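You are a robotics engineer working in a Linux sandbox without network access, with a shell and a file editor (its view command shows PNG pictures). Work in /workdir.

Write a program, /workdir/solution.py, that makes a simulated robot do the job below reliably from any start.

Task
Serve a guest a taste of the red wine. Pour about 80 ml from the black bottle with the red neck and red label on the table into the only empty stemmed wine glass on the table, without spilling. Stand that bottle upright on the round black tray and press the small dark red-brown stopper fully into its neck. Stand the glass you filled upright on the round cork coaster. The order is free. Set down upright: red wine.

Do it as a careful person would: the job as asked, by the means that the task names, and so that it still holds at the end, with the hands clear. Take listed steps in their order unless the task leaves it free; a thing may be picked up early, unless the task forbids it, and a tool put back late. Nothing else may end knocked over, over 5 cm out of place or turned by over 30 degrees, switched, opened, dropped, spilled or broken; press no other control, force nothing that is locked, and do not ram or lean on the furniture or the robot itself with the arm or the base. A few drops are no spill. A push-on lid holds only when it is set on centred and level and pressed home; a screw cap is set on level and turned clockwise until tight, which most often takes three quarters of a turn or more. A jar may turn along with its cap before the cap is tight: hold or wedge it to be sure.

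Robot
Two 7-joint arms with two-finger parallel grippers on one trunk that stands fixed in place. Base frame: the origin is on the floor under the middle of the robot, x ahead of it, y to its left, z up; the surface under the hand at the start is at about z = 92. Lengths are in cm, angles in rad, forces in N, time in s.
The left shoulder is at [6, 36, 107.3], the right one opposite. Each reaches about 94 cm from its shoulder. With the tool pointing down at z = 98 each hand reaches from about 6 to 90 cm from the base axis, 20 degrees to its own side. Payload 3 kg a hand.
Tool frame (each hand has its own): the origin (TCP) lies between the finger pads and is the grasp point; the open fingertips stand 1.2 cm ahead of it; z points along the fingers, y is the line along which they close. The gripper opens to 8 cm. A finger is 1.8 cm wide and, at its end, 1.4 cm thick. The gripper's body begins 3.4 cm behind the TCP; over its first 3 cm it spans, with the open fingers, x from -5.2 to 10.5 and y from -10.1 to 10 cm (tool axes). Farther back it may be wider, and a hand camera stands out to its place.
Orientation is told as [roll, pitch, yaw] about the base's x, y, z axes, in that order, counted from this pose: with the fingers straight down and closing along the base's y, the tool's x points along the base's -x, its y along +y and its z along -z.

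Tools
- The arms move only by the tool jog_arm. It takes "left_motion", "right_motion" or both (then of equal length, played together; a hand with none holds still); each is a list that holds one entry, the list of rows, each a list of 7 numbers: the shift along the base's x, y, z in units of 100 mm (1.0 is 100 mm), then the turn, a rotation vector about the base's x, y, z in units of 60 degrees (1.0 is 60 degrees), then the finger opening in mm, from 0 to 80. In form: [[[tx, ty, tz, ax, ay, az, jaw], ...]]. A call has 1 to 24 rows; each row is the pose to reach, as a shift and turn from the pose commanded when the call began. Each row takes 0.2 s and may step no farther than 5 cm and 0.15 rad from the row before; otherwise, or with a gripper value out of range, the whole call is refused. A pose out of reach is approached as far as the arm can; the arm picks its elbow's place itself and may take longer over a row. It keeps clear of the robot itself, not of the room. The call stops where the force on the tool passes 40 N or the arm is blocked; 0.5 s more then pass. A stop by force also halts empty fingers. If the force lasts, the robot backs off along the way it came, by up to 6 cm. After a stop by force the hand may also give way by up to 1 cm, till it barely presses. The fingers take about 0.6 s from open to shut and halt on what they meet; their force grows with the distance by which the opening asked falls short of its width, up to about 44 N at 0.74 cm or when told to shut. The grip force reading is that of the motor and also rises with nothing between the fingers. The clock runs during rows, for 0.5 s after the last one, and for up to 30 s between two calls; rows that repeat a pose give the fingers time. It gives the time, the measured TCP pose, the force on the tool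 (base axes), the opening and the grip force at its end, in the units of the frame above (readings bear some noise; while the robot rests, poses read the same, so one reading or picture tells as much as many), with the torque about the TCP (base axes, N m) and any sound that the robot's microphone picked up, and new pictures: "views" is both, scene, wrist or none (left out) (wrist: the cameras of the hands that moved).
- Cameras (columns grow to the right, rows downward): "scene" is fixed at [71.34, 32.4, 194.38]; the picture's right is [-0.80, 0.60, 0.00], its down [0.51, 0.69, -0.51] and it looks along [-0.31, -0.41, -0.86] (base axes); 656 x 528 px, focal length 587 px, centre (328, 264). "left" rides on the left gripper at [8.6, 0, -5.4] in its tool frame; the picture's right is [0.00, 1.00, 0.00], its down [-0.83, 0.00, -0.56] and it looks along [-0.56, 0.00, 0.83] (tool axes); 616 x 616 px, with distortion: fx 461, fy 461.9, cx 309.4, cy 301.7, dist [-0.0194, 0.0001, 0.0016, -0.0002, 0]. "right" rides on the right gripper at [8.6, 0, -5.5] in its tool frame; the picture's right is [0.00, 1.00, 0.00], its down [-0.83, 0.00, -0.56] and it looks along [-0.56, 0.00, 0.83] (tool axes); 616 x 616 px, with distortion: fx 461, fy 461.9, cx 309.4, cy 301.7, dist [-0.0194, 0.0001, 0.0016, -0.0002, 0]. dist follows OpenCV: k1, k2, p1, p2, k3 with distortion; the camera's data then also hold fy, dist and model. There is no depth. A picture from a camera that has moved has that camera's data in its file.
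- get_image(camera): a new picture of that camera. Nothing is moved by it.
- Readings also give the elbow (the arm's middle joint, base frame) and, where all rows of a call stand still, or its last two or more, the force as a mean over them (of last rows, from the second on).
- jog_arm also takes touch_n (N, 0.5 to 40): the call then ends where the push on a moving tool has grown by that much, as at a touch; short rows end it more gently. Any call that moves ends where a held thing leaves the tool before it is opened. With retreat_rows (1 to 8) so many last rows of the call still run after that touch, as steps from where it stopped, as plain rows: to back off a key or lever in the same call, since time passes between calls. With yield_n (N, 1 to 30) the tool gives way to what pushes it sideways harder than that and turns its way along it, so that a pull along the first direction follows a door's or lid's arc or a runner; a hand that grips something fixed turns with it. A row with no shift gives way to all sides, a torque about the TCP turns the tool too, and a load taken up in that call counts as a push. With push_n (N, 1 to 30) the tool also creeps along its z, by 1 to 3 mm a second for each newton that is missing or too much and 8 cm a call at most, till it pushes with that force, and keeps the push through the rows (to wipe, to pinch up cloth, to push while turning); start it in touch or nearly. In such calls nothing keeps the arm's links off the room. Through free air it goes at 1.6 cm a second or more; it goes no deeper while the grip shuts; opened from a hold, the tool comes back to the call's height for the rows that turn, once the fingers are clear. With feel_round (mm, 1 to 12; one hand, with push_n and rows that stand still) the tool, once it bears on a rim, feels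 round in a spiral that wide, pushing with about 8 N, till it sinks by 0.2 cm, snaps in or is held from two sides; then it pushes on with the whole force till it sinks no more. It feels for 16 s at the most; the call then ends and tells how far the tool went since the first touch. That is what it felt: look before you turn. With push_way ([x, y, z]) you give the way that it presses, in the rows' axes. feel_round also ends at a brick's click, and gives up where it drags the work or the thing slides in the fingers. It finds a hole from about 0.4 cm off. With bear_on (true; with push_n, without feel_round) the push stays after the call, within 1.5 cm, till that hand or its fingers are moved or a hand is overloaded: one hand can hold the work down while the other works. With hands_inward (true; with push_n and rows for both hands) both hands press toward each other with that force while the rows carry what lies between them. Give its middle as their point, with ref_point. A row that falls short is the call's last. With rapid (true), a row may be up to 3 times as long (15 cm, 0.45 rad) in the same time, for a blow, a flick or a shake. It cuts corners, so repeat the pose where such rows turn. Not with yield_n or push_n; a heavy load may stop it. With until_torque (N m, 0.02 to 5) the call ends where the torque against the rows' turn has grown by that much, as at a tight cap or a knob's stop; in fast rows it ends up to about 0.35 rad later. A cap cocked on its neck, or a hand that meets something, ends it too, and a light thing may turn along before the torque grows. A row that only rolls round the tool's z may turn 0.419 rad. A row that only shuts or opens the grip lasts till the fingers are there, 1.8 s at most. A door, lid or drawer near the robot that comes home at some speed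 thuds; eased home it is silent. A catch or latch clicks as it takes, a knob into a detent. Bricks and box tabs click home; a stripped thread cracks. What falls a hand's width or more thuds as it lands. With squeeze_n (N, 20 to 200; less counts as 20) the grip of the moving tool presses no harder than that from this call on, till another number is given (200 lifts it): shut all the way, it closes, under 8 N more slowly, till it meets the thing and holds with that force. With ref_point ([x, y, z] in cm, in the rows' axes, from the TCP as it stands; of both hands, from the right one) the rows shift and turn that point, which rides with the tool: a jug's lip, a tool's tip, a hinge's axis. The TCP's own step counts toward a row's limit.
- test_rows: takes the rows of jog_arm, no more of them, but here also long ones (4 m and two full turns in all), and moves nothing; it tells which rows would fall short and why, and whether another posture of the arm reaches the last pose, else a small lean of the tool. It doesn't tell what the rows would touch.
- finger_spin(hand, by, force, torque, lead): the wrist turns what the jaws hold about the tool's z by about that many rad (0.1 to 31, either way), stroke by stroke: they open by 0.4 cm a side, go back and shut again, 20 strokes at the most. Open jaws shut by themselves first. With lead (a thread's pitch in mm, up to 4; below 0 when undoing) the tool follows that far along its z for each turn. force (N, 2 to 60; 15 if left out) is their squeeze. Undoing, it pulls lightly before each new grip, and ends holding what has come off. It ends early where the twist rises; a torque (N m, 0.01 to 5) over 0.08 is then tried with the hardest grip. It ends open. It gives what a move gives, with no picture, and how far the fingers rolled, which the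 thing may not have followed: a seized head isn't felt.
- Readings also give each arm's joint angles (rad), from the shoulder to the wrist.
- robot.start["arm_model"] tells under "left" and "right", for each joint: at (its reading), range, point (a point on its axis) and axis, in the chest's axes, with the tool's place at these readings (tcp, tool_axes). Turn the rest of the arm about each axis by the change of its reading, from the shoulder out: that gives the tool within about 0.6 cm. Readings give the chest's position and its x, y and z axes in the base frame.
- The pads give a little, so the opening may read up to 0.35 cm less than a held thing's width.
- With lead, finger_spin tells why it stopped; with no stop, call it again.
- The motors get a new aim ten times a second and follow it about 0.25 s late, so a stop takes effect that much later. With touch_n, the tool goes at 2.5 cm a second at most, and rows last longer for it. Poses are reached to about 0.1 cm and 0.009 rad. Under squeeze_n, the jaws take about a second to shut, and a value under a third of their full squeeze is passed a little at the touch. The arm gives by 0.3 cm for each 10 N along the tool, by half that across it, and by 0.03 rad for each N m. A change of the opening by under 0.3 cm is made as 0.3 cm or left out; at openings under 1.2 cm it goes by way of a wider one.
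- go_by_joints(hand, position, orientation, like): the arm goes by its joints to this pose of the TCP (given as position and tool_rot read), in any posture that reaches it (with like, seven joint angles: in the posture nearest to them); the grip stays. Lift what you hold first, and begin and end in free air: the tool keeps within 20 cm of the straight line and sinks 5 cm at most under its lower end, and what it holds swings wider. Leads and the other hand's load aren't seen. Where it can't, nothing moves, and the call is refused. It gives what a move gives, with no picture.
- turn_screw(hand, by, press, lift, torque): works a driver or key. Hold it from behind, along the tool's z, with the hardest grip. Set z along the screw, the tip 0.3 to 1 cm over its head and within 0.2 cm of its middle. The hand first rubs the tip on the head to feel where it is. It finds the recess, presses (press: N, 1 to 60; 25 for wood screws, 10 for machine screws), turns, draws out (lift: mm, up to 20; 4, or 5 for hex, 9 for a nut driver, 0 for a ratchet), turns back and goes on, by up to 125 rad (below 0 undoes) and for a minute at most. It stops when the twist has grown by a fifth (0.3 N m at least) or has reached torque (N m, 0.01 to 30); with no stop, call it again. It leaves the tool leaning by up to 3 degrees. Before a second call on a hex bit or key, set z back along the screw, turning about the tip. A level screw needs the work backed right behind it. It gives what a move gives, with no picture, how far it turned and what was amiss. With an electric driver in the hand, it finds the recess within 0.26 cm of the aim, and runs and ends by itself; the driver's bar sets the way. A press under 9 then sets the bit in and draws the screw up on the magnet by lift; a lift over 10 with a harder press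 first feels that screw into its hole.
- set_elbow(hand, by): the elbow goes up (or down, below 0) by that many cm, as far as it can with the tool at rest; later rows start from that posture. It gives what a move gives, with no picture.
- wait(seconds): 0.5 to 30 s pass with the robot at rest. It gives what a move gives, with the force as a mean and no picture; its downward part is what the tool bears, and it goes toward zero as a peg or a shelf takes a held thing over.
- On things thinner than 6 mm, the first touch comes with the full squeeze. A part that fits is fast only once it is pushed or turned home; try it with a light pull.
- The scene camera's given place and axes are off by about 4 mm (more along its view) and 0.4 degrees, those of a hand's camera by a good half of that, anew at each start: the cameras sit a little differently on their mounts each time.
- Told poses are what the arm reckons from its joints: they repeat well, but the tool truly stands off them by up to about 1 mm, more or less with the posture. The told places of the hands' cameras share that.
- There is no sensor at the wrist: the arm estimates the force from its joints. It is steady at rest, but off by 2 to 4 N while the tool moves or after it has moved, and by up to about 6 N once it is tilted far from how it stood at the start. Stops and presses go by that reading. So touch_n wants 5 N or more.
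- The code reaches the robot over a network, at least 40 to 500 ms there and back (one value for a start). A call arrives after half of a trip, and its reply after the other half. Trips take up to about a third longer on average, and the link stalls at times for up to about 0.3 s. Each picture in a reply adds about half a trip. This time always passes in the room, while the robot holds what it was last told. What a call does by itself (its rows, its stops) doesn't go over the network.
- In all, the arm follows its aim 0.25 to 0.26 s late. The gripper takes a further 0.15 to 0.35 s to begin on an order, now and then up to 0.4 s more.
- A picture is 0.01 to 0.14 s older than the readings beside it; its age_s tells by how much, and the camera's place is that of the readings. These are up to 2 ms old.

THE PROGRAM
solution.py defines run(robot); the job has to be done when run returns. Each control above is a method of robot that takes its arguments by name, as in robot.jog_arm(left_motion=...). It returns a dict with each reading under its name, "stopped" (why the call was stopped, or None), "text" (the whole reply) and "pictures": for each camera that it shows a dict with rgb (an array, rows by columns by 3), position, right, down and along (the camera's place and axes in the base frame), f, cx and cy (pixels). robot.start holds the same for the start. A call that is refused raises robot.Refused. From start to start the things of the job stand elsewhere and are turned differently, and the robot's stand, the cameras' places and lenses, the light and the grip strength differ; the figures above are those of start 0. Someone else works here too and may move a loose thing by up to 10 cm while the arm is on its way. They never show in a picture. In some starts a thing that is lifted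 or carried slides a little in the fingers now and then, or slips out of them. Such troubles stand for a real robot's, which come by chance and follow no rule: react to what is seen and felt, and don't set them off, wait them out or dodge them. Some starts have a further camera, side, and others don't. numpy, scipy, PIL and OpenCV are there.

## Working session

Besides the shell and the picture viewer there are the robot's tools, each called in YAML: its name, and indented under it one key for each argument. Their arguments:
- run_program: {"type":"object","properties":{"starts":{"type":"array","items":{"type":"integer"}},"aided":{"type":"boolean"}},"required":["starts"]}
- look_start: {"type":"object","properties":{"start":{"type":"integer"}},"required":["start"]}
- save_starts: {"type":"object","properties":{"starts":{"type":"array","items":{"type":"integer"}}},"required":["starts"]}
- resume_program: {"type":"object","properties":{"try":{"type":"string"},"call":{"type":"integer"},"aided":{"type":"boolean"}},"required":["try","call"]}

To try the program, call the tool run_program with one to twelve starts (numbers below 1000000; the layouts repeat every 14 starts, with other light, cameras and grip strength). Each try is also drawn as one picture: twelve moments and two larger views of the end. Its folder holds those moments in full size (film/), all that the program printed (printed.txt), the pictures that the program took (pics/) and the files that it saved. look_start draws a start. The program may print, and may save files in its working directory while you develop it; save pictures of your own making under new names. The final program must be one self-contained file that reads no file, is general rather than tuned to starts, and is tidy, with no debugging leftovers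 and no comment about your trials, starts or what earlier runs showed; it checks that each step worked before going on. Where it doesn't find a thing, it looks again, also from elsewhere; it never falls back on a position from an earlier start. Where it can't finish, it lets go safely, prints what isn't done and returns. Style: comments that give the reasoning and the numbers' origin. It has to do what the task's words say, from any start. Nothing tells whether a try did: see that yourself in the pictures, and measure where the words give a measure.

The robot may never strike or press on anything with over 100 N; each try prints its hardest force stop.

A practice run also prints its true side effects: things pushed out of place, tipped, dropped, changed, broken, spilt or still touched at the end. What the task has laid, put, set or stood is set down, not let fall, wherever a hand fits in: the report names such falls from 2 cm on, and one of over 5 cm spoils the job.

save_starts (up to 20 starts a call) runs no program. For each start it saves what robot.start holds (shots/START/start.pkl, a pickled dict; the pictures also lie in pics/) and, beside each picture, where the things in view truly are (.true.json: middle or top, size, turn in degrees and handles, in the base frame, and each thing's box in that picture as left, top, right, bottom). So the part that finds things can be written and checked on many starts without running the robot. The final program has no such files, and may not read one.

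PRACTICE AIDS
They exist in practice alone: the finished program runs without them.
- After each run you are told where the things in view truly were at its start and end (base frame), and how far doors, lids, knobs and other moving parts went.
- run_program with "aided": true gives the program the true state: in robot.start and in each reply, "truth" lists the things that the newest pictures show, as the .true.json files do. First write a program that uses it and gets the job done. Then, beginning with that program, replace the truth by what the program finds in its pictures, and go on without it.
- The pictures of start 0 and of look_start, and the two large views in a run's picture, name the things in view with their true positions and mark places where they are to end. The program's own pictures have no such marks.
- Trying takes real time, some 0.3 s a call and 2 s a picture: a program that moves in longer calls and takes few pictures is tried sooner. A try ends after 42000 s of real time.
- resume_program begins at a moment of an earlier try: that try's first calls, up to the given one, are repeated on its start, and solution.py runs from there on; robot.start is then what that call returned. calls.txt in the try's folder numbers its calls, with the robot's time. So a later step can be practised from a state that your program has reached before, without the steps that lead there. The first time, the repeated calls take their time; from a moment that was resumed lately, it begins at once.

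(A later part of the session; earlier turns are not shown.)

```bash
cd /workdir/dev; cat src/g_job.py
```

```text
# ---------------------------------------------------------------- the job

# How each thing is taken from above.
#   height: of the TCP; width: what the jaws then read; touch: the force that ends a set-down.
#   looks: places (back, up) from the grasp where the hand stops to look on its way in.
# The glass is taken just under its rim, where it is narrow enough for the 8 cm jaws,
# and only with 25 N. The camera is on top there, so that it looks down on the rim.
GRIPS = {
    "glass": dict(hands=("left", "right"), height=GLASS_H - 0.7, dips=(60, 75, 45, 35), roll=180,
                  squeeze=25, width=7.35, touch=5, looks=[(0, 14), (0, 4.5)]),
    "bottle": dict(hands=("right", "left"), height=29.5, dips=(15,), roll=180,
                   squeeze=200, width=3.0, touch=10, looks=[(13, 9), (4, 0)]),
    "stopper": dict(hands=("left", "right"), height=STOPPER_H - 0.6, dips=(90, 100, 80, 110, 70), roll=0,
                    squeeze=200, width=3.1, touch=5, looks=[(0, 20), (0, 6.9)]),
}
SUPPORT = {"tray": TRAY_FLOOR, "coaster": COASTER_H}
TRANSIT = 46.0      # TCP height for long moves: they may sink 5 cm, and the hand still clears the bottle
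CARRY = 4.5         # a carried foot passes over the tray's 2.4 cm rim, yet hasn't far to fall
MOVED_BY = 13.0     # others move a thing by 10 cm at most
# Where glass and bottle stand on the tray (ahead, left of its middle, as the pouring hand
# sees it). The floor has 12.6 cm radius, and the 20 cm wide palms need 14 cm between them.
ON_TRAY = {"glass": (1.0, 7.6), "bottle": (-1.0, -6.0)}
WITHIN_TRAY = 8.5   # so far from the middle, the bottle's foot is still wholly on the tray's floor
ON_COASTER = 1.0    # and the glass's foot wholly on the coaster
ROUNDS, SURVEYS = 12, 5     # the most that one step may take
HOVER = 3.5         # the plug's tip over the mouth; from there the camera sees both
MOUTH = [[(33.3, 0.95)], [(32.85, 1.6), (33.15, 1.55), (33.35, 1.35)]]      # the black bore and the lip
FINGERTIP = 1.2     # ahead of the TCP
LYING_GRIP = 1.8    # TCP height at a fallen stopper; the tilted fingertips then clear the table by 3 mm


class Job:
    def __init__(self, robot):
        self.arms = Arms(robot)
        self.at = {}                        # each thing's foot
        self.floor = TABLE_Z
        self.room = None
        self.surveys, self.unsure = 0, True
        self.sought = dict(THINGS)          # how each thing looks by now
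        self.handled = set()                # the things that a hand has held
        self.load = {}                      # hand: (thing, the height it is held at, the pose it was lifted from)
        self.grasp, self.failed = None, []  # the latest grasp planned, and those that came to nothing
        self.poured, self.dry, self.corked = 0.0, False, False

    @property
    def served(self):
        return self.poured > SERVING - SHORTFALL or self.dry

    def off(self, name, target):
        """How far a thing stands from the middle of the tray or coaster."""
        return length(self.at[name][:2] - self.at[target][:2]) if name in self.at and target in self.at else np.inf

    # ------------------------------------------------------------ looking

    def survey(self):
        """Look at the whole table from above; each further survey looks from other places."""
        arms, z = self.arms, self.floor + TRANSIT
        aside = 6 * toward(130 * self.surveys) * (self.surveys > 0)
        views = {hand: [] for hand in HANDS}
        if self.surveys == 0:
            views = {hand: [arms.view(hand, arms.robot.start["pictures"][hand])] for hand in HANDS}
        else:
            self.park("right")
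        self.surveys += 1
        for hand, x, y, heading, dip in (("left", 46, 24, 0, 70), ("right", 46, -22, 0, 70), ("right", 66, -26, 0, 54),
                                         ("left", 66, 24, 0, 54), ("left", 62, 0, -20, 54)):
            self.go(hand, [np.array([x + aside[0], y + aside[1], z + 2, heading, dip, 180])])
            views[hand].append(arms.look(hand, settle=False))
            if (hand, x) == ("right", 66):
                self.park("right")
        for hand in HANDS:
            arms.mounts[hand].calibrate(views[hand])
        views = views["left"] + views["right"]
        for name in self.sought:
            if not self.seek(name, views):
                raise Trouble(f"the {name} wasn't found")
            if name == "tray" and self.room is None:
                # Triangulation is good to 0.5 cm, so only a clear difference overrules the told height.
                seen = refine(views, THINGS[name]["parts"], self.at[name], 2.5, free_height=True)[0]
                if abs(seen[2] - self.floor) > 1.0:
                    self.floor, self.at[name] = seen[2], seen
        self.room = Room(views, self.at, self.floor, {hand: arms.chains[hand].shoulder for hand in HANDS})
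        self.unsure = False

    def seek(self, name, views):
        """Find a thing anywhere; once a hand has held it, near its last place."""
        if self.locate(name, views, anywhere=name not in self.handled):
            return True
        if name not in self.at:
            return False
        # The survey's views may miss what was set down near the robot.
        own = self.overlook(self.free_for(name), name)
        return self.locate(name, [own]) or name == "stopper" and self.rest_of_stopper([own, *views], 40)

    def ground(self, xy):
        """The height of what a thing standing at this place stands on."""
        for name, radius in (("tray", 12.6), ("coaster", 5.0)):
            if name in self.at and length(xy - self.at[name][:2]) < radius:
                return self.floor + SUPPORT[name]
        return self.floor

    def locate(self, name, views, anywhere=False):
        """Find a thing in these views, near its last place or anywhere, and note where it is."""
        thing, box, floor, taken = self.sought[name], AREA, self.floor, []
        if not anywhere:
            x, y, floor = self.at[name]
            box = (x - MOVED_BY, x + MOVED_BY, y - MOVED_BY, y + MOVED_BY)
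            taken = [self.at["bottle"]] if name == "glass" else []
        foot, score = find(views, thing, floor, box, taken)
        if name not in SUPPORT and self.ground(foot[:2]) != floor:
            foot = refine(views, thing["parts"], at_height(foot[:2], self.ground(foot[:2])))[0]
        found = score >= (thing.get("least_in_survey", thing["least"]) if anywhere else thing["least"])
        self.note(name, foot, score, found)
        if found:
            self.at[name] = foot
        return found

    def rest_of_stopper(self, views, reach):
        """Find the stopper however it lies, and note where. Returns its tilt and heading, or None."""
        score, foot, *rest = find_rest(views, self.ground, self.at, reach)
        self.note("rest", np.append(foot, rest), score, score > 0.33)
        if score < 0.33:                    # a true fit gives 0.6 or more, and 0.4 if it leans on something
            return None
        self.at["stopper"] = foot
        return rest

    def note(self, *a): pass

    def park(self, hand):
        """Swing an idle arm out to its own side."""
        chain = self.arms.chains[hand]
        heading = 62.0 * chain.side
        pose = np.array([*(chain.shoulder[:2] + 40 * toward(heading)), self.floor + TRANSIT, heading, 60, 180])
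        if length(pose[:3] - self.arms.tool(hand)[0]) > 2:
            self.arms.travel(hand, [pose])

    def go(self, hand, way):
        """Travel to the start of a way; if the other arm bars the move, it is parked first."""
        try:
            self.arms.travel(hand, way)
        except NoWay:
            if other_hand(hand) in self.load:
                raise
            self.rise(other_hand(hand))
            self.park(other_hand(hand))
            self.arms.travel(hand, way)

    def free_for(self, name):
        """The hand that looks best at a thing's place; the other one is taken out of its way."""
        hand = "left" if self.at[name][1] > -12 else "right"
        self.park(other_hand(hand))
        return hand

    def overlook(self, hand, name):
        """A slanting view of a thing's place, in which a bowl doesn't hide what it stands on."""
        chain, xy = self.arms.chains[hand], self.at[name][:2]
        # The hand stays on its own side, so that the other one can work there meanwhile.
        # What is too far for fingers that point down is seen from farther back, with lifted ones.
        for dip, offset, distance in product((90, 70), (-45, -25, -65, 0, 25, -90, 50), (20, 28)):
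            heading, back = chain.outward(xy) + offset * chain.side, distance + 0.6 * (90 - dip)
            pose = np.array([*(xy - back * toward(heading)), self.floor + TRANSIT + 4, heading, dip, 0])
            if length(pose[:3] - self.arms.tool(hand)[0]) < 1.5:
                return self.arms.look(hand, settle=False)
            if chain.entry([pose]):
                self.go(hand, [pose])
                return self.arms.look(hand)
        raise Trouble(f"the {hand} camera can't be brought over the {name}")

    def confirm(self, hand, target, *names):
        """Look at the tray or coaster and at what should stand on it."""
        view = self.overlook(hand, target)
        for name in (target, *names):
            if not self.locate(name, [view]):
                raise Trouble(f"the {name} isn't to be seen where it was")

    # ------------------------------------------------------------ taking and setting down

    def posture(self, hand, name, pose):
        """Joint angles for a pose, unless it is out of reach or the forearm would meet the glass or bottle."""
        chain = self.arms.chains[hand]
        joints = chain.posture([pose])
        if joints is None or self.room.gaps(hand, name, *chain.balls(joints))[len(HAND_BALLS):].min() < 0.5:
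            return None
        return joints

    def stances(self, hand, name, foot):
        """The poses within reach that hold a thing with its foot there, each with its cost."""
        grip, chain, found = GRIPS[name], self.arms.chains[hand], []
        # The fingers point outward from the shoulder, turned by an offset. The wrist has
        # most freedom with level fingers turned by 40 degrees, and with steep ones by 15.
        offsets = np.arange(-90.0, 91, 15) if name == "stopper" else np.arange(-60.0, 61, 15)
        easiest = (40 if name == "bottle" else 15) * chain.side
        for dip in grip["dips"]:
            poses = np.array([[*(foot + grip["height"] * UP), chain.outward(foot[:2]) + offset, dip, grip["roll"]]
                              for offset in offsets])
            costs = self.room.crowding(hand, name, poses) + ((offsets - easiest) / 40) ** 2
            costs += abs(dip - grip["dips"][0]) / 30
            for failed in self.failed:
                costs += 3 * (length(poses - failed) < 8)
            for cost, pose in zip(costs, poses):
                joints = self.posture(hand, name, pose) if cost < 40 else None
                if joints is not None:
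                    found.append((cost + 5 * (joints[5] < BENT_WRIST) + 3 * abs(joints[2]), pose))
        return found

    def approach(self, name, pose):
        """The way in to a grasp: a pose at transit height, then those for looking."""
        way = [pose + [*(-back * toward(pose[3])), up, 0, 0, 0] for back, up in GRIPS[name]["looks"]]
        return [pose_at(at_height(way[0][:2], self.floor + TRANSIT), pose)] + way

    def plan(self, name, goal):
        """A hand and the poses by which it takes a thing and brings it over the goal."""
        over, plans = at_height(goal[:2], max(goal[2], self.floor + CARRY)), []
        for hand in GRIPS[name]["hands"]:
            grasps, ends = self.stances(hand, name, self.at[name]), self.stances(hand, name, over)
            pairs = [(cost + more, grasp, end) for cost, grasp in grasps for more, end in ends if grasp[4] == end[4]]
            for cost, grasp, end in sorted(pairs, key=lambda pair: pair[0])[:40]:
                way = [self.approach(name, grasp)[0], grasp, end]
                if self.arms.chains[hand].entry(way):
                    plans.append((cost, hand, way))
                    break
            if plans and plans[0][0] < 8:       # roomy enough: the second hand needn't be asked
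                break
        if not plans:
            raise Trouble(f"no hand can bring the {name} to its place")
        return min(plans, key=lambda plan: plan[0])[1:]

    def take(self, name, goal):
        """Grasp a thing, looking again and again on the way in.

        Returns the hand that holds it and the pose that would hold it over the goal.
        """
        arms, grip = self.arms, GRIPS[name]
        for _ in range(4):
            hand, way = self.plan(name, goal)
            if name == "bottle":
                self.overlook(other_hand(hand), "tray")     # a held bottle hides the tray from its own camera
            else:
                self.park(other_hand(hand))
            self.grasp = way[1]
            self.go(hand, way)
            if self.home_in(hand, name, way[1]):
                arms.grip(hand, grip["squeeze"], grip["width"])
                self.load[hand] = name, grip["height"], arms.pose[hand].copy()
                self.handled.add(name)
                if self.sought[name] is THINGS["glass"]:
                    self.sought[name] = MOVED_GLASS
                return hand, way[-1]
            self.rise(hand)
        raise Trouble(f"the {name} keeps moving")

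    def home_in(self, hand, name, grasp):
        """Bring the open jaws round a thing; False if it has moved so far that a new plan is due."""
        def grasp_now():
            return np.append(self.at[name] + GRIPS[name]["height"] * UP, grasp[3:])

        last = len(GRIPS[name]["looks"])
        for stage in [*range(last), last, last, last]:
            before = self.at[name]
            pose = self.approach(name, grasp_now())[stage]
            if length(pose[:3] - self.arms.pose[hand][:3]) > 0.1:
                self.arms.follow(hand, [pose])
            view = self.arms.look(hand)
            # From high up, a slanted hand's camera looks past what is straight below.
            if stage < last and view.shows(circle(before + GRIPS[name]["height"] * UP, 3.0)).mean() < 0.7:
                continue
            if not self.locate(name, [view]):
                raise Trouble(f"the {name} isn't to be seen under the hand")
            if length(self.at[name][:2] - grasp[:2]) > 2.5:
                return False
            if stage == last and length(self.at[name] - before) < 0.2:
                break
        self.close_in(hand, name, [self.approach(name, grasp_now())[last], grasp_now()])
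        return True

    def close_in(self, hand, name, way):
        """The last, slow part of the way to a grasp."""
        self.arms.jaw[hand] = STOPPER_JAW if name == "stopper" else 80
        if self.arms.follow(hand, way, pace=1.0, touch_n=7):
            raise Trouble(f"the hand met something on its way round the {name}")
< truncated lines 282-396 >
...] - arms.pose[hand][2]) * UP)
            self.carry(hand, over)
        low = self.ground(origin[:2]) + height + 2.5
        if arms.pose[hand][2] > low + 3:
            arms.follow(hand, [pose_at(at_height(origin[:2], low), origin)])
        self.put(hand)

    def let_go(self):
        """After a trouble: free both hands and bring them up."""
        arms = self.arms
        for hand in HANDS[::-1]:
            try:
                if hand in self.load and arms.held[hand] is not None:
                    self.put_back(hand)
            except Trouble as trouble:
                print(f"While letting go, {trouble}.")
                # It isn't dropped from a height: it is sunk till it rests on whatever is there.
                if arms.held[hand] is not None:
                    self.sink(hand)
            self.leave(hand)

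    # ------------------------------------------------------------ a fallen stopper

    def plan_site(self, hand, dip):
        """The way down to a roomy spot where the hand, at that dip, can set the stopper."""
        chain, spots = self.arms.chains[hand], []
        for offset in (15, 45, 75, 105, -75):
            poses = np.array([[*xy, self.floor + RESTS[0], chain.outward(xy) + offset * chain.side, dip, 180]
                              for xy in self.room.sites()]).reshape(-1, 6)
            # So low, the arm reaches with its wrist, 20 cm behind the TCP, from 30 to 64 cm off the
            # shoulder. Behind the table's edge the wrist would come too near the parked arm's elbow.
            wrists = poses[:, :2] - 20 * np.cos(np.radians(dip)) * toward(poses[:, 3])
            reach = length(wrists - chain.shoulder[:2])
            poses = poses[(reach > 30) & (reach < 64) & (wrists[:, 0] > AREA[0])]
            if len(poses):
                # Straight ahead of the robot, either hand can take it up again.
                costs = self.room.crowding(hand, "stopper", poses) + np.abs(poses[:, 1]) / 10 + abs(offset - 30) / 25
                spots += [(cost, pose) for cost, pose in zip(costs, poses) if cost < 14]
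        for _, pose in sorted(spots, key=lambda spot: spot[0])[::4]:        # neighbours would fail alike
            way = [pose + [0, 0, TRANSIT - RESTS[0], 0, 0, 0], pose + [0, 0, 2, 0, 0, 0]]
            if self.posture(hand, "stopper", pose) is not None and chain.entry(way):
                return way
        return None

    def plan_tipping(self, tilt, heading):
        """A hand, its way down to take the lying stopper, and its way on to a site.

        Near the table the hand can swing from a dip of 112 to one of 31 degrees, which rights
        a stopper whose head points to the camera's side. Any lesser swing, or a grasp from
        end to end, at least moves it to where there is room for the whole one.
        """
        # Beside the tray's rim the fingers fit in only if they close along it and keep 5 mm
        # farther from it; for a stopper that leans on it they have to stay higher, too.
        outward, beyond = bearing(self.at["stopper"] - self.at["tray"]), self.off("stopper", "tray") - RIM[0][1]
        middle, levels = self.at["stopper"][:2], [self.at["stopper"][2] + LYING_GRIP]
        if abs(beyond) < 3:
            middle = middle + 0.5 * np.sign(beyond) * toward(outward)
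            levels += [self.floor + 3.1, self.floor + 3.8]
        plans, turns = [], (0, 90, 180, 270, outward - heading, outward - heading + 180)
        for hand, turned, dip, level in product(HANDS, turns, (112, 100, 90, 75), levels):
            # From end to end, its middle lies 8 mm from that of its head.
            shift = 0.8 * abs(np.sin(np.radians(turned)) * np.sin(np.radians(tilt))) * toward(heading)
            grasp = np.array([*(middle - shift), level, heading + turned, dip, 180])
            along = np.cos(np.radians(turned)) if tilt < 180 else 1
            swing = tilt * np.sign(along) * (abs(along) > 0.97)
            last = np.clip(dip - swing, 31, 112)
            cost = self.room.crowding(hand, "stopper", grasp[None])[0]
            if cost < TOUCHING and self.posture(hand, "stopper", grasp) is not None:
                cost += (tilt - abs(dip - last)) / 3 + abs(dip - 90) / 20
                cost += 5 * (turned % 90 != 0) + 50 * (level - levels[0])
                cost += sum(30 * (length(grasp[:3] - failed[:3]) < 2 and toward(grasp[3]) @ toward(failed[3]) > 0.9)
                            for failed in self.failed)
                plans.append((cost, hand, grasp, last))
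        for (_, hand, grasp, last), lean in product(sorted(plans, key=lambda plan: plan[0]), (0, -25, 25)):
            # High up the arm reaches less far, unless the hand leans outward.
            way = [grasp + [0, 0, up, 0, 0, 0] for up in (TRANSIT - LYING_GRIP, 12, 5, 0)]
            way[0][4] += lean
            onward = self.arms.chains[hand].entry(way) and self.plan_site(hand, last)
            if onward:
                return hand, way, onward
        raise Trouble("no hand can get at the fallen stopper")

    def tip_up(self, tilt, heading):
        """Turn the lying stopper toward upright, unless a close look belies its pose. Returns how it then lies."""
        arms = self.arms
        planned, (hand, way, onward) = self.at["stopper"], self.plan_tipping(tilt, heading)
        self.park(other_hand(hand))
        self.grasp = way[-1]
        self.go(hand, way)
        arms.follow(hand, way[1:2])
        rest = self.rest_of_stopper([arms.look(hand)], MOVED_BY)
        off, turned = (self.at["stopper"] - planned)[:2], (rest[1] - heading + 180) % 360 - 180 if rest else 0
        if not rest or rest[0] != tilt or length(off) > 2.5 or abs(turned) > 20:
            self.rise(hand)
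            return rest or self.spot_stopper()
        self.close_in(hand, "stopper", np.add(way[2:], [*off, 0, turned, 0, 0]))
        arms.grip(hand, 200, 3.5, play=0.65)    # 3.1 cm across, 4.0 from corner to corner
        self.load[hand] = "stopper", RESTS[0], arms.pose[hand].copy()
        arms.follow(hand, way[2::-1])
        self.go(hand, onward)
        arms.follow(hand, onward[1:])
        arms.shift(hand, -2.2 * UP, pace=0.45, touch_n=5)       # any lower, the slanted palm would meet the table
        self.grasp = None
        self.leave(hand)
        return self.spot_stopper()

    def spot_stopper(self):
        """How the stopper lies; where something hides it from one hand's camera, the other one looks."""
        hand = self.free_for("stopper")
        rest = self.rest_of_stopper([self.overlook(hand, "stopper")], 25)
        if rest is None:
            self.park(hand)
            rest = self.rest_of_stopper([self.overlook(other_hand(hand), "stopper")], 40)
        return rest

    def stand_stopper(self):
        """See that the stopper stands on its plug, with room for a hand. Up to 19 degrees of lean, it rights itself."""
        rest = self.spot_stopper()
        if self.off("stopper", "tray") < 13:        # it has fallen on the tray, between bottle and glass
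            away = self.at["tray"][:2] - self.at["stopper"][:2]
            self.bring("glass", "coaster", np.zeros(2), ON_COASTER)
            self.bring("bottle", "tray", 7 * toward(bearing(away)), 1.2)
        for _ in range(8):
            # What looks upright on the tray may lean on its rim, so it is taken off it in any case.
            if rest is None or rest[0] == 0 and self.off("stopper", "tray") > RIM[-1][1] + 2:
                return
            rest = self.tip_up(*rest)
        raise Trouble("the stopper doesn't stay upright")

    # ------------------------------------------------------------ the steps

    def serve(self):
        """Bring glass and bottle to the tray, and pour."""
        if self.served:
            return
        pour = Pour(self)
        # The tall bottle would bar the glass's way; it goes first only if it crowds the glass.
        crowded = length(self.at["bottle"] - self.at["glass"]) < 17
        for name in ("bottle", "glass") if crowded else ("glass", "bottle"):
            self.bring(name, "tray", pour.offset(*ON_TRAY[name]), 1.2)
        pour.run()

    def plug_miss(self, view, depth):
        """How far the bore lies from the tip of the plug, which hangs that far under the TCP.

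        Both are found in one picture, so the camera's own errors drop out.
        """
        tip, free = view.tool[0] - depth * UP, view.free
        head = tip + rings([(1.6, 1.7), (STOPPER_H, 1.7)])
        view.free = free * (1 - view.cover(head))
        tip = refine([view], [PLUG], tip, 0.3)[0]
        view.free = free * (1 - view.cover(np.vstack([head, circle(tip, 1.0)])))
        self.at["bottle"] = refine([view], MOUTH, self.at["bottle"], 0.5)[0]
        self.note("plug", np.append(tip - view.tool[0], self.at["bottle"][:2] - tip[:2]), 0, True)
        return self.at["bottle"][:2] - tip[:2]

    def insert(self, hand):
        """Push the held stopper into the neck. The bore forgives 1 mm, and the bottle is
        too light to feel round on, so after a miss the plug is lifted and aimed anew."""
        arms, height = self.arms, GRIPS["stopper"]["height"]
        lip, depth, snaps = self.at["bottle"][2] + BOTTLE_H, height, arms.snaps
        for attempt in range(12):
            view = arms.look(hand)
            if not self.locate("bottle", [view]):
                raise Trouble("the bottle's mouth isn't to be seen")
            off = at_height(self.at["bottle"][:2] - view.tool[0][:2], 0.0)
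            if length(off) > 0.8:
                arms.shift(hand, off)
                continue
            # Should the pictures mislead, later attempts are spread round their aim.
            xy = view.tool[0][:2] + self.plug_miss(view, depth) + 0.13 * toward(137.0 * attempt) * (attempt > 3)
            near, on = (pose_at(at_height(xy, lip + up), arms.pose[hand]) for up in (height + 1.3, depth + 0.5))
            if not arms.follow(hand, [near], pace=1.0, touch_n=6):
                arms.follow(hand, [on], pace=0.4, touch_n=6)
                arms.settle(hand, xy)
            # The fit takes up to 25 N, read with some 3 N of error. The pads hold little more, so
            # the full push is kept for a plug that has begun: on the lip it would slide out of them.
            for force, rows in ((20, 8), (30, 14), (30, 14)):
                level = arms.push(hand, force, rows)
                sunk = height + self.sag(hand) - (level - lip)
                self.note("pushed", np.array([force, level - lip, sunk]), arms.snaps - snaps, True)
                # A plug that is 1 cm in stands by itself.
                if arms.snaps > snaps or force == 30 and sunk > 1.0 and level - lip < depth - 1.0:
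                    return
                if sunk < 0.4:
                    break
            depth = level - lip                     # it stood on the lip, however it has slid
            arms.shift(hand, HOVER * UP, pace=1.0)
        raise Trouble("the stopper doesn't go into the neck")

    def press_home(self, hand):
        """Press on the stopper's top with shut fingers, and check its seat by their height."""
        arms = self.arms
        top = self.at["bottle"] + (BOTTLE_H + STOPPER_H - PLUG_H + FINGERTIP) * UP
        over = at_height(top[:2], max(top[2] + 2, arms.pose[hand][2]))
        arms.follow(hand, [pose_at(over, arms.pose[hand]), pose_at(top + 2 * UP, arms.pose[hand])])
        arms.jaw[hand] = 0
        arms.stand(hand, 3)
        proud = arms.push(hand, 30, 18) - top[2]
        self.note("proud", np.array([proud]), 0, True)
        arms.shift(hand, 2 * UP)
        arms.release(hand)
        if abs(proud) > 0.3:
            raise Trouble(f"the stopper's top is {proud:.1f} cm off its seat")

    def stopper(self):
        """Set the stopper into the neck of the bottle on the tray and press it home."""
        if self.corked:
            return
        arms, hand = self.arms, "left"
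        self.bring("bottle", "tray", np.zeros(2), WITHIN_TRAY)
        if "stopper" in self.at:
            self.stand_stopper()
            hand, end = self.take("stopper", self.at["bottle"] + (BOTTLE_H + HOVER) * UP)
            self.lift(hand, self.floor + CARRY)
            arms.shift(hand, (end[2] - arms.pose[hand][2]) * UP)
            self.carry(hand, end)
            self.insert(hand)
            arms.release(hand)
            del self.load[hand], self.sought["stopper"], self.at["stopper"]
            self.sought["bottle"] = STOPPERED_BOTTLE
        else:
            self.confirm(hand, "tray", "bottle")
        self.press_home(hand)
        self.corked = True
        self.rise(hand)

    def deliver(self):
        """Take the glass to the coaster, give the bottle the middle of the tray, and see that both stay."""
        for _ in range(3):
            self.bring("glass", "coaster", np.zeros(2), ON_COASTER)
            self.bring("bottle", "tray", np.zeros(2), 2.0)
            self.confirm(self.free_for("coaster"), "coaster", "glass")
            if self.off("glass", "coaster") < ON_COASTER:
                return
        raise Trouble("the glass doesn't stay on the coaster")

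    def persist(self, step):
        """Try a step till it is done; each round goes on from what is done already. Returns whether it is."""
        last_survey = self.surveys + SURVEYS
        for _ in range(ROUNDS):
            try:
                if self.unsure:
                    self.survey()
                step()
                return True
            except Trouble as trouble:
                print(f"Trouble: {trouble}.")
                # A slip only calls for a new grasp; after any other trouble the table is looked at afresh.
                self.unsure = not isinstance(trouble, Slipped)
                if self.unsure and self.grasp is not None:
                    self.failed.append(self.grasp)
            self.let_go()
            if self.surveys >= last_survey:
                break
        return False

    def undone(self):
        about_right = abs(self.poured - SERVING) < 2 * SHORTFALL
        checks = {f"pouring {SERVING:.0f} ml (the glass holds {self.poured:.0f} ml)": about_right,
                  "standing the bottle on the tray": self.off("bottle", "tray") < WITHIN_TRAY,
                  "pressing the stopper in": self.corked,
                  "standing the glass on the coaster": self.off("glass", "coaster") < ON_COASTER}
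        return [step for step, done in checks.items() if not done]


def run(robot):
    job = Job(robot)
    try:
        if job.persist(job.serve):
            if not job.persist(job.stopper):
                job.sought.pop("stopper", None)         # the guest gets the glass all the same
            job.persist(job.deliver)
    except Trouble as trouble:
        print(f"Stopping, because {trouble}.")
    for step in job.undone():
        print(f"Not done: {step}.")
    if not job.undone():
        print(f"Served {job.poured:.0f} ml.")
```

```bash
cd /workdir/dev; cat src/f_pour.py
```

```text
# ---------------------------------------------------------------- pouring

SERVING, SHORTFALL = 80.0, 7.0      # ml; a glass that lacks more than that is topped up
# The mouth's way: tilt, how far ahead and left of the glass's axis, and height. It comes in
# over the rim before any wine can run, and stays a little short because the stream arcs
# forward. All along, the neck clears the glass by 1 cm and the foot the tray's rim by 3.
MOUTH_WAY = np.array([(0, -2, -13.6, 37.6), (30, -1, -6, 36), (55, 0, -0.8, 28),
                      (70, 0, -0.6, 25.4), (90, 0, -0.6, 24.2)])
BODY_GRIP = 12.6    # about the filled bottle's centre of mass; the palm then clears the tray's rim
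DRY_TILT = 75.0     # even a full bottle keeps its wine up to about 80 degrees
EYE_LEVEL = 12.9    # just over the wine's surface, which then shows as a line
NECK = [[(27.2, 1.52), (BOTTLE_H, 1.52)], [(BOTTLE_H, 0.95)]]       # from the red foil up, and the bore


class Gauge:
    """Reads the wine in the glass from how far up the bowl has darkened."""

    def __init__(self, view, foot, held):
        self.held = held        # what the glass is known to hold
        self.heights = np.arange(9.35, 15, 0.04)
        radii = np.interp(self.heights, *np.transpose(GLASS_BOWL))
        across = at_height(toward(bearing(foot - view.eye) + 90), 0.0)
        spread = radii[:, None] * np.linspace(-0.75, 0.75, 61)
        self.points = foot + self.heights[:, None, None] * UP + spread[..., None] * across
        self.empty = self.light(view)
        # Where the room behind the bowl is as dark as wine, nothing can be told.
        self.weight = ramp(self.empty, 3.6, 4.3)

    def light(self, view):
        return sample(blur(view.log.mean(2), 1.0), view.project(self.points))

    def read(self, view):
        """The surface glints, so the dark edge lies 1.1 mm under it."""
        darker = ramp(self.empty - self.light(view), 0.2, 0.6)
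        votes = ((darker - 0.5) * self.weight).mean(1)
        edge = self.heights[np.append(0, np.cumsum(votes))[:-1].argmax()]
        return max(np.interp(edge + 0.11, *CAPACITY.T), self.held)


class Pour:
    """The right hand tilts the bottle to the left over the glass; the left hand's camera watches."""

    def __init__(self, job):
        self.job, self.arms = job, job.arms
        self.slid = 0.0         # how far the bottle has sunk between the pads
        # With level fingers the right wrist rolls freely only when turned some 38 degrees outward.
        self.heading = self.arms.chains["right"].outward(job.at["tray"][:2] + [0, -6]) - 38

    @property
    def tilt(self):
        return 180 - self.arms.pose["right"][5]

    @property
    def mouth(self):
        """The mouth in the right tool's frame; the pads grip 5 mm short of the bottle's axis."""
        return np.array([BOTTLE_H - BODY_GRIP - self.slid, 0, 0.5])

    def offset(self, ahead, left):
        """A step on the table, given as the pouring hand sees it."""
        return ahead * toward(self.heading) + left * toward(self.heading + 90)

    def pose(self, tilt):
        ahead, left, height = (np.interp(tilt, MOUTH_WAY[:, 0], values) for values in MOUTH_WAY.T[1:])
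        mouth = self.job.at["glass"] + at_height(self.offset(ahead, left), height)
        return np.append(mouth - aim(self.heading, 0, 180 - tilt) @ self.mouth, [self.heading, 0, 180 - tilt])

    def tilt_to(self, tilt, spin=4.0):
        way = [self.pose(angle) for angle in np.linspace(self.tilt, tilt, 20)[1:]]
        self.arms.follow("right", way, pace=spin / 2, spin=spin)

    def take_bottle(self):
        """Grasp the bottle round its body with level fingers, coming from behind."""
        job, arms = self.job, self.arms

        def pose(back, height=BODY_GRIP):
            return np.append(job.at["bottle"] + at_height(-back * toward(self.heading), height), [self.heading, 0, 180])

        planned = job.at["bottle"]
        job.overlook("left", "tray")
        job.go("right", [pose(8, TRANSIT - 4), pose(8), pose(0.5), self.pose(45), self.pose(90)])
        arms.follow("right", [pose(8)], pace=4.5)
        job.confirm("left", "tray", "glass", "bottle")
        if length(job.at["bottle"] - planned) > 1.5:
            raise Trouble("the bottle was moved")
        # The body fills the jaws to 2.5 mm a side, so this hand's own camera has the last word.
        view = arms.look("right", settle=False)
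        job.at["bottle"] = refine([view], [[(0, BOTTLE_R), (21, BOTTLE_R)]], job.at["bottle"], 0.7)[0]
        job.note("bottle", job.at["bottle"], 0, True)
        arms.follow("right", [pose(6)])
        if arms.follow("right", [pose(0.5)], pace=1.0, touch_n=7):
            raise Trouble("the hand met the bottle on its way round it")
        arms.grip("right", 200, 2 * BOTTLE_R)
        job.load["right"] = "bottle", BODY_GRIP, arms.pose["right"].copy()

    def watch(self):
        """Bring the left camera to the wine's level, 27 cm from the glass; at a dip of 32 it looks level."""
        job, arms, choices = self.job, self.arms, []
        # From 60 degrees to the right, the dark bottle is never behind the wine.
        for offset in (-60, -52, -68, -44, -76):
            heading = self.heading + offset
            eye = job.at["glass"] + at_height(-27 * toward(heading), EYE_LEVEL)
            pose = np.append(eye - aim(heading, 32, 0) @ arms.mounts["left"].place, [heading, 32, 0])
            way = [pose + [0, 0, 26, 0, 0, 0], pose]
            if arms.chains["left"].entry(way):
                choices.append((job.room.crowding("left", None, pose[None])[0] + abs(offset + 60) / 8, way))
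        if not choices:
            raise Trouble("the left camera can't be brought beside the glass")
        way = min(choices, key=lambda choice: choice[0])[1]
        arms.travel("left", way)
        arms.follow("left", way[1:], pace=4.0)

    def check(self):
        """Look whether the glass is in its place and the bottle has slid. Returns the view and the glass's foot."""
        job, view = self.job, self.arms.look("left")
        foot, fit = refine([view], THINGS["glass"]["parts"], job.at["glass"], 0.8, free_height=True)
        job.note("glass", foot, fit, True)
        if fit < 0.2:
            raise Trouble("the glass isn't where it was stood")
        place, axes = self.arms.tool("right")
        base = place + axes @ self.mouth - BOTTLE_H * axes[:, 0]
        # Sideways, the search allows for the hand's give under the load and for the camera's error.
        slides, aside = np.arange(-1.5, 5.5, 0.1), grid((-0.6, 0.65, -0.75, 0.8), 0.15).reshape(-1, 1, 2)
        shifts = (aside @ axes[:, 1:].T - slides[:, None] * axes[:, 0]).reshape(-1, 3)
        foil = base + np.linspace(27.8, 31.8, 9)[:, None] * axes[:, 0]
        red = sample(view.layer("red"), view.project(foil + shifts[:, None])).mean(1)
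        score = red * edge_fit([view], NECK, base, shifts, axes[:, [1, 2, 0]])
        slide = slides[score.argmax() % len(slides)]
        job.note("slide", np.append(slide, shifts[score.argmax()] @ axes), score.max(), True)
        if score.max() < 0.05:
            raise Trouble("the bottle's neck isn't where the hand should hold it")
        # The tilted neck points at the camera, so small slides can't be told from noise.
        if abs(slide) > 1.0:
            self.slid = max(self.slid + slide, 0.0)
            job.load["right"] = "bottle", BODY_GRIP + self.slid, job.load["right"][2]
        return view, foot

    def flow(self, gauge):
        """Tilt on by the gauge's readings, till the wine on its way will make up the serving."""
        arms, job, times, amounts = self.arms, self.job, [], []
        # In topping up, the first drops alone heave the surface by 12 ml, which mustn't be
        # taken for a stream; and the thin stream runs on by some 4 ml.
        heave, goal = (12, SERVING - 4) if gauge.held else (0, SERVING)
        while self.tilt < 98:               # steeper, it would glug and splash; by then it has run dry
            amounts.append(max(gauge.read(arms.look("left", settle=False)) - heave, gauge.held))
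            times.append(arms.readings["clock"])
            cycle = min(np.diff(times)[-3:], default=1.0)
            # The surface heaves by several ml, so a line is laid through the last 5.5 s of readings.
            since = np.array(times) - times[-1]
            recent = since > -max(5.5, 2.5 * cycle)
            rate, job.poured = (np.polyfit(since[recent], np.array(amounts)[recent], 1) if recent.sum() > 2
                                else (0.0, amounts[-1]))
            job.note("flow", np.array([times[-1], self.tilt, amounts[-1], job.poured, rate, cycle]), 0, True)
            # Wine goes on coming for about 1.5 cycles, but the stream heaps the surface up by one cycle's worth.
            spare = (goal - job.poured) / max(rate, 0.5) - 0.5 * cycle
            if spare < cycle:
                time.sleep(max(spare, 0))
                return
            # Each degree sets some 60 ml free. The stream (ml/s) is thinned toward the end,
            # and till it starts the bottle creeps on by 0.4 degrees a second.
            wanted = np.clip((goal - job.poured) / 6, 2, 5) if job.poured > 4 else 10
            step = np.clip(cycle * (0.04 * (wanted - rate) + rate / 60), -0.7, 0.9)
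            arms.nudge("right", self.pose(self.tilt + step))
        job.dry = True

    def fill(self, foot):
        """Pour into the glass with that foot, let the wine come to rest and read it; top it up if it falls short."""
        job, resume = self.job, DRY_TILT + 4
        self.tilt_to(DRY_TILT, spin=3.0)
        self.check()
        self.tilt_to(DRY_TILT)
        gauge = Gauge(self.check()[0], foot, job.poured)
        for _ in range(5):
            self.tilt_to(resume, spin=0.7)      # any faster, a wave would spurt from the mouth
            self.flow(gauge)
            resume = self.tilt - 1.5
            self.tilt_to(DRY_TILT, spin=8.0)
            self.arms.call("wait", seconds=2)
            job.poured = gauge.held = gauge.read(self.arms.look("left"))
            job.note("poured", np.array([job.poured]), 0, True)
            if job.served:
                break

    def run(self):
        job, arms = self.job, self.arms
        self.take_bottle()
        self.watch()
        arms.follow("right", [self.pose(0)], pace=1.0)
        # Each mm of the glass's height counts 4 ml, so it is measured before the neck hides the rim.
        foot = self.check()[1]
        if self.slid > 3:                   # so far off its middle, the bottle would pry the jaws open
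            raise Slipped(f"the bottle slid {self.slid:.1f} cm through the fingers")
        try:
            self.fill(foot)
        finally:
            if job.poured > 10:
                job.sought["glass"] = filled_glass(job.poured)
            if arms.held["right"] is not None:
                self.tilt_to(0)
        self.check()
        job.put("right")
        job.rise("left")
        job.confirm("left", "tray", "glass", "bottle")
```

```bash
cd /workdir/dev; sed -n 280,398p src/g_job.py
```

```text
        if self.arms.follow(hand, way, pace=1.0, touch_n=7):
            raise Trouble(f"the hand met something on its way round the {name}")

    def rise(self, hand):
        """Take an empty hand up to transit height; level fingers first draw back from what is between them."""
        arms, pose = self.arms, self.arms.pose[hand]
        if pose[2] > self.floor + TRANSIT - 1:
            return
        if pose[4] < 30:
            pose = pose - [*(7 * toward(pose[3])), 0, 0, 0, 0]
            arms.follow(hand, [pose])
        # Far out, the arm only gets that high by coming in as well, once it is over the bottle's
        # top or as high as it gets there.
        inward, top = -toward(arms.chains[hand].outward(pose[:2])), self.floor + TRANSIT
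        knees = [pose_at(at_height(pose[:2], z), pose) for z in np.arange(top - 8, pose[2], -2)] + [pose]
        tops = [pose_at(at_height(pose[:2] + by * inward, top), pose) for by in range(0, 24, 4)]
        arms.follow(hand, [arms.first_in_reach(hand, knees, 0.7), arms.first_in_reach(hand, tops, 0.9)], pace=4.5)

    def sag(self, hand):
        """How far the load has sunk in the fingers since it was grasped, by the hand's own camera."""
        name = self.load[hand][0]
        view, height = self.arms.look(hand, settle=False), GRIPS[name]["height"]
        # The bottle's neck is so near the camera that its edges are sought in a coarser picture.
        factor, play = (2, 0.3) if name == "bottle" else (1, 0.15)
        sags = np.arange(-1.5, BULK[name][-1][1] - height + FINGERTIP, 0.07)
        aside = at_height(grid((-play, play + 0.01, -play, play + 0.01), 0.15).reshape(-1, 1, 2), 0.0)
        fit = edge_fit([view.shrunk(factor)], self.sought[name]["parts"], view.tool[0] - height * UP,
                       (aside - sags[:, None] * UP).reshape(-1, 3))
        sag = sags[fit.argmax() % len(sags)]
        self.note("sag", np.array([sag]), fit.max(), True)
        return sag

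    def lift(self, hand, to):
        """Lift the load till its foot is at that height, and see that it has come along."""
        name, height, origin = self.load[hand]
        self.arms.shift(hand, (to + height - self.arms.pose[hand][2]) * UP, pace=1.0)
        sag = max(self.sag(hand), 0)
        self.load[hand] = name, height + sag, origin
        if sag > 1.2:
            raise Slipped(f"the {name} slid {sag:.1f} cm through the fingers")

    def carry(self, hand, end, short=0.0):
        """Take the load to a pose, or to that far short of it, round whatever stands in the way."""
        name, height, _ = self.load[hand]
        way = self.room.route(hand, name, self.arms.pose[hand], end, height)
        way = way[length(way[:, :2] - end[:2]) >= short]
        if len(way):
            self.arms.follow(hand, way, pace=2.5, spin=4.0)

    def sink(self, hand):
        """Lower the load till it touches. Returns how high its foot then is; None if it met nothing."""
        arms, (name, height, origin) = self.arms, self.load[hand]
        lowest = self.floor - 1.0 + origin[2] - self.ground(origin[:2])     # 1 cm too low, had nothing slid
        proud = np.inf
        # The force estimate may jump as the arm sets off, so an early touch has to come twice.
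        for _ in range(3):
            if not arms.shift(hand, (lowest - arms.pose[hand][2]) * UP, pace=0.45, touch_n=GRIPS[name]["touch"]):
                return None
            before, proud = proud, arms.pose[hand][2] - height - self.ground(arms.pose[hand][:2])
            if proud < 0.5 or before - proud < 0.2:
                break
        return proud

    def put(self, hand):
        """Sink the load till it stands, let go and withdraw."""
        name, proud = self.load[hand][0], self.sink(hand)
        if proud is None:
            raise Trouble(f"the {name} met nothing to stand on")
        if proud > 1.8:                     # the tray's rim stands 2 cm over its floor
            raise Trouble(f"something is in the way under the {name}")
        self.grasp = None
        self.leave(hand)

    def leave(self, hand):
        """Open the hand and take it up; its load, if any, will be sought where it left the fingers."""
        if hand in self.load:
            xy = self.arms.pose[hand][:2]
            self.at[self.load.pop(hand)[0]] = at_height(xy, self.ground(xy))
        self.arms.release(hand)
        self.rise(hand)

    def bring(self, name, target, offset, tolerance):
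        """See to it that the glass or bottle stands on the target, at that offset from its middle."""
        arms = self.arms

        def goal():
            return self.at[target] + at_height(offset, SUPPORT[target])

        for _ in range(4):
            if length(self.at[name] - goal()) < tolerance:
                return
            hand, end = self.take(name, goal())
            watcher = other_hand(hand) if name == "bottle" else hand
            # Within the tray there is no rim to get over.
            within = target == "tray" and length(self.at[name] - self.at[target]) < 9
            clear = self.floor + (2.5 if within else CARRY)
            self.lift(hand, clear)
            # Look again from 13 cm off, before the rim and before the load hides the target, and over it.
            for short in (13, 0, 0, 0):
                end[:3] = at_height(goal()[:2], arms.pose[hand][2])
                self.carry(hand, end, short)
                if short:
                    self.load[hand] = name, GRIPS[name]["height"] + max(self.sag(hand), 0), self.load[hand][2]
                    arms.shift(hand, max(clear + self.load[hand][1] - end[2], 0) * UP)
                self.locate(target, [arms.look(watcher)])
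                if not short and length(goal()[:2] - end[:2]) < 0.5:
                    break
            self.put(hand)
            self.confirm(watcher, target, name)
        raise Trouble(f"the {name} doesn't stay on the {target}")

    def put_back(self, hand):
        """Stand the load where it was taken from."""
        arms, (_, height, origin) = self.arms, self.load[hand]
        if length(arms.pose[hand][:2] - origin[:2]) > 2.5:
            over = pose_at(at_height(origin[:2], max(self.floor + CARRY + height, arms.pose[hand][2])), origin)
            arms.shift(hand, (over[2] - arms.pose[hand][2]) * UP)
            self.carry(hand, over)
        low = self.ground(origin[:2]) + height + 2.5
```

```bash
cd /workdir/dev; cat src/e_arm.py
```

```text
# ---------------------------------------------------------------- arms

BENT_WRIST = 0.25       # rad of the sixth joint; a straighter wrist flips at the least turn


class Chain:
    """One arm's kinematics, to learn beforehand which poses it reaches and in what posture."""

    def __init__(self, start, hand):
        model = start["arm_model"][hand]
        chest, origin = np.array(start["chest axes"]).T, np.array(start["chest position"])
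        self.rest, self.limits = np.array(model["at"]), np.array(model["range"]).T
        self.points = np.array(model["point"]) @ chest.T + origin
        self.axes = np.array(model["axis"]) @ chest.T
        self.tcp = chest @ np.array(model["tcp"]) + origin
        self.tool = chest @ np.array(model["tool_axes"]).T
        self.shoulder = self.points[0]
        self.side = np.sign(self.shoulder[1])

    def outward(self, xy):
        """The heading from the shoulder to a place."""
        return bearing(np.asarray(xy) - self.shoulder[:2])

    def forward(self, joints):
        rotation, shift, points, axes = np.eye(3), np.zeros(3), [], []
        for point, axis, angle in zip(self.points, self.axes, joints - self.rest):
            points.append(rotation @ point + shift)
            axes.append(rotation @ axis)
            step = turn(axes[-1] * angle)
            rotation, shift = step @ rotation, step @ (shift - points[-1]) + points[-1]
        return rotation @ self.tcp + shift, rotation @ self.tool, np.array(points), np.array(axes)

    def balls(self, joints):
        """The hand and the forearm, which is 13 cm thick, as spheres: their centres and radii."""
        tcp, tool, points, _ = self.forward(np.asarray(joints))
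        centres = np.vstack([tcp + HAND_BALLS[:, :3] @ tool.T, np.linspace(points[3], points[5], 6), points[6]])
        return centres, np.append(HAND_BALLS[:, 3], [6.5] * 7)

    def solve(self, pose, seed):
        """Joint angles near the seed for a pose, 0.15 rad or more from every stop; else None."""
        joints, wanted = np.array(seed, float), aim(*pose[3:])
        low, high = self.limits[0] + 0.15, self.limits[1] - 0.15
        low[1] = -0.8                       # the robot refuses to lay its elbow farther back
        low[3] = 0.6                        # the elbow straightens at 0.47 rad
        for _ in range(60):
            tcp, tool, points, axes = self.forward(joints)
            error = np.append((pose[:3] - tcp) / 30, turn_between(tool, wanted))
            if np.abs(error).max() < 3e-3:
                return joints
            jacobian = np.vstack([np.cross(axes, tcp - points).T / 30, axes.T])
            step = jacobian.T @ np.linalg.solve(jacobian @ jacobian.T + 2e-3 * np.eye(6), error)
            joints = np.clip(joints + step * min(1, 0.3 / np.abs(step).max()), low, high)
        return None

    def posture(self, poses):
        """Joint angles for the first pose from which the arm can go on through the others; else None."""
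        out = np.radians(self.outward(poses[0][:2])) * np.sign(self.axes[0, 2])
        way = np.vstack([poses[0], *(np.linspace(start, end, 6)[1:] for start, end in zip(poses, poses[1:]))])
        found = []
        # The wrist bent down (camera up or down), or folded to either side for level fingers.
        for wrist in ((0, 1.4, -2.9), (0, 1.4, 0), (-2.1, 1.3, -0.6), (2.1, 1.3, 0.6)):
            chain = [[out, 0.0, 0.0, 1.8, *wrist]]
            for pose in way:
                chain.append(self.solve(pose, chain[-1]))
                # A leap between two near poses means that the wrist would have to flip.
                if chain[-1] is None or len(chain) > 2 and np.abs(chain[-1] - chain[-2])[2::2].max() > 0.7:
                    break
            else:
                # A twisted upper arm (third joint) lowers the elbow toward the table.
                chain = np.array(chain)
                strain = np.abs(chain[1:, [2, 4]]).max(0) @ [1.0, 0.3] + 0.8 * (chain[1:, 5].min() < BENT_WRIST)
                found.append((strain, chain[1]))
        return min(found, key=lambda item: item[0])[1] if found else None

    def entry(self, poses):
        """Where a joint move should end to begin these poses, and in what posture; else None.

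        Joint moves don't go near full stretch; there they end short, and rows do the rest.
        """
        for short in (0, 8, 16):
            entry = poses[0] - [*(short * toward(self.outward(poses[0][:2]))), 0, 0, 0, 0]
            posture = self.posture([entry, *poses])
            if posture is not None and posture[3] > 0.9:
                return entry, posture
        return None


class Slipped(Trouble):
    """A held thing left the fingers."""


class NoWay(Trouble):
    """A long move can't be made."""


class Arms:
    """The robot's controls in terms of poses."""

    def __init__(self, robot):
        self.robot, self.readings = robot, robot.start
        self.chains = {hand: Chain(robot.start, hand) for hand in HANDS}
        self.mounts = {hand: Mount(robot.start["pictures"][hand], self.tool(hand)) for hand in HANDS}
        self.pose = {hand: np.append(self.tool(hand)[0], [0, 90, 0]) for hand in HANDS}
        self.jaw = {hand: 80 for hand in HANDS}
        self.held = {hand: None for hand in HANDS}      # the opening, while it holds something
        self.snaps = 0                                  # heard so far

    def call(self, control, **arguments):
        try:
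            self.readings = getattr(self.robot, control)(**arguments)
        except self.robot.Refused as refusal:
            raise Trouble(f"{control} was refused: {refusal}") from None
        self.snaps += "snap" in str(self.readings.get("heard"))
        return self.readings["stopped"]

    def tool(self, hand):
        return np.array(self.readings[hand + "_position"]), axes_of(self.readings[hand + "_tool_rot"])

    def opening(self, hand):
        return self.readings[hand + "_grip_width"]

    def view(self, hand, picture):
        return View(picture, self.tool(hand), self.opening(hand), self.mounts[hand])

    def look(self, hand, settle=True):
        if settle:
            self.call("wait", seconds=0.5)
        return self.view(hand, self.robot.get_image(camera=hand)["pictures"][hand])

    def rows(self, hand, poses, origin):
        """Poses as jog_arm's rows: shifts in units of 10 cm, turns in units of 60 degrees."""
        return [[[*map(float, (pose[:3] - origin[0]) / 10),
                  *map(float, turn_between(origin[1], aim(*pose[3:])) / np.radians(60)), self.jaw[hand]]
                 for pose in poses]]

    def check_hold(self, hand):
        if self.held[hand] is not None and self.opening(hand) < self.held[hand] - 1.0:
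            self.held[hand] = None
            raise Slipped(f"the {hand} hand lost its hold")

    def follow(self, hand, way, pace=3.0, spin=6.0, **options):
        """Move through poses, easing in and out, by at most pace cm and spin degrees a row.

        Returns whether a touch that was asked for ended the move.
        """
        way = np.vstack([np.append(self.tool(hand)[0], self.pose[hand][3:]), way])
        steps = np.diff(way, axis=0)
        effort = np.maximum(length(steps[:, :3]) / pace, np.abs(steps[:, 3:]).sum(1) / spin)
        effort = np.append(0, np.cumsum(effort + 1e-6))
        while effort[-1] > 0:
            # A call has 24 rows, and easing makes the middle ones 1.5 times as long as the mean.
            reach = min(effort[-1], 16)
            share = np.linspace(0, 1, int(np.ceil(1.5 * reach)) + 1)[1:]
            marks = reach * share ** 2 * (3 - 2 * share)
            poses = np.stack([np.interp(marks, effort, values) for values in way.T], -1)
            stopped = self.call("jog_arm", **{hand + "_motion": self.rows(hand, poses, self.tool(hand))}, **options)
            place, axes = self.tool(hand)
            misses = [length(pose[:3] - place) + 20 * length(turn_between(axes, aim(*pose[3:]))) for pose in poses]
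            short = stopped or misses[-1] > 1.5
            self.pose[hand] = pose_at(place, poses[np.argmin(misses)]) if short else poses[-1]
            if stopped and self.held[hand] is not None:
                self.call("wait", seconds=0.5)          # lets the jaws shut if they are empty
            self.check_hold(hand)
            if stopped and "touch_n" in options:
                return True
            if short:
                raise Trouble(f"the {hand} arm didn't get there: {stopped or 'it fell short'}")
            effort -= reach
        return False

    def shift(self, hand, by, **options):
        return self.follow(hand, [self.pose[hand] + np.append(by, [0, 0, 0])], **options)

    def nudge(self, hand, pose):
        """One short row, counted from the last aim so that the arm's small errors don't add up."""
        origin = self.pose[hand][:3], aim(*self.pose[hand][3:])
        stopped = self.call("jog_arm", **{hand + "_motion": self.rows(hand, [pose], origin)})
        self.pose[hand] = pose
        self.check_hold(hand)
        if stopped:
            raise Trouble(f"the {hand} arm was stopped: {stopped}")

    def swing(self, hand, place, axes, posture, splits=2):
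        """A move by the joints. One that the robot refuses as too sweeping is made in halves."""
        try:
            self.readings = self.robot.go_by_joints(hand=hand, position=place.tolist(),
                                                    orientation=rpy_of(axes).tolist(), like=posture.tolist())
        except self.robot.Refused:
            middle = (posture + self.readings[hand + "_joint angles"]) / 2
            halfway, turned = self.chains[hand].forward(middle)[:2]
            halfway[2] = (place[2] + self.tool(hand)[0][2]) / 2
            return (splits > 0 and self.swing(hand, halfway, turned, middle, splits - 1)
                    and self.swing(hand, place, axes, posture, splits - 1))
        if self.readings["stopped"]:
            self.pose[hand] = pose_of(*self.tool(hand))
            raise Trouble(f"the {hand} arm was stopped: {self.readings['stopped']}")
        return True

    def first_in_reach(self, hand, poses, bend):
        """The first pose that leaves the elbow bent by that many rad; else the last."""
        for pose in poses:
            joints = self.chains[hand].solve(pose, self.readings[hand + "_joint angles"])
            if joints is not None and joints[3] > bend:
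                break
        return pose

    def barred(self, hand, posture):
        """Whether a joint move to that posture would graze the other arm."""
        other = other_hand(hand)
        fixed, radii = self.chains[other].balls(self.readings[other + "_joint angles"])
        gaps = [(length(self.chains[hand].balls(joints)[0][:, None] - fixed) - radii[:, None] - radii).min()
                for joints in np.linspace(self.readings[hand + "_joint angles"], posture, 16)]
        return min(gaps) < min(gaps[0], 0)

    def travel(self, hand, poses):
        """Go through free air to the first pose, in a posture that suits all of them."""
        entry, posture = self.chains[hand].entry(poses) or (None, None)
        if entry is None or self.barred(hand, posture) or not self.swing(hand, entry[:3], aim(*entry[3:]), posture):
            self.pose[hand] = pose_of(*self.tool(hand))
            raise NoWay(f"the {hand} arm finds no way to {np.round(poses[0][:3])}")
        self.pose[hand] = entry
        if length(entry - poses[0]) > 1:
            self.follow(hand, poses[:1])

    def settle(self, hand, xy):
        """Take out the 1 mm by which the arm misses its aim, going by its own readings."""
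        for _ in range(4):
            miss = xy - self.tool(hand)[0][:2]
            if length(miss) < 0.04:
                break
            self.nudge(hand, self.pose[hand] + [*(0.7 * miss), 0, 0, 0, 0])
        self.pose[hand] = pose_at(self.tool(hand)[0], self.pose[hand])

    def push(self, hand, force, rows):
        """Press straight down and ease off again. Returns the TCP's height under the push."""
        before = self.readings[hand + "_wrist_force"][2]
        self.stand(hand, rows, push_n=force, push_way=[0, 0, -1])
        height = self.tool(hand)[0][2]
        # The push stays after the call, the aim lying 0.55 mm under the tool for each newton.
        self.pose[hand] = pose_at(self.tool(hand)[0], self.pose[hand])
        ease = 0.055 * np.clip(self.readings[hand + "_wrist_force"][2] - before, 0, force)
        self.nudge(hand, self.pose[hand] + [0, 0, ease, 0, 0, 0])
        self.pose[hand] = pose_at(self.tool(hand)[0], self.pose[hand])
        return height

    def stand(self, hand, rows, **options):
        """Rows that keep the pose: time for the fingers, or for a push."""
        return self.call("jog_arm", **{hand + "_motion": [[[0, 0, 0, 0, 0, 0, self.jaw[hand]]] * rows]}, **options)

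    def grip(self, hand, squeeze, width, play=0.5):
        """Shut the jaws on something of that width; they open again if it isn't there."""
        self.jaw[hand] = 0
        self.stand(hand, 3, squeeze_n=squeeze)
        if abs(self.opening(hand) - width) > play:
            found = self.opening(hand)
            self.release(hand)
            raise Trouble(f"the {hand} jaws shut to {found} cm, not to {width} cm")
        self.held[hand] = self.opening(hand)

    def release(self, hand):
        self.jaw[hand], self.held[hand] = 80, None
        for _ in range(3):
            self.stand(hand, 2)
            if self.opening(hand) > 7.85:
                break
```

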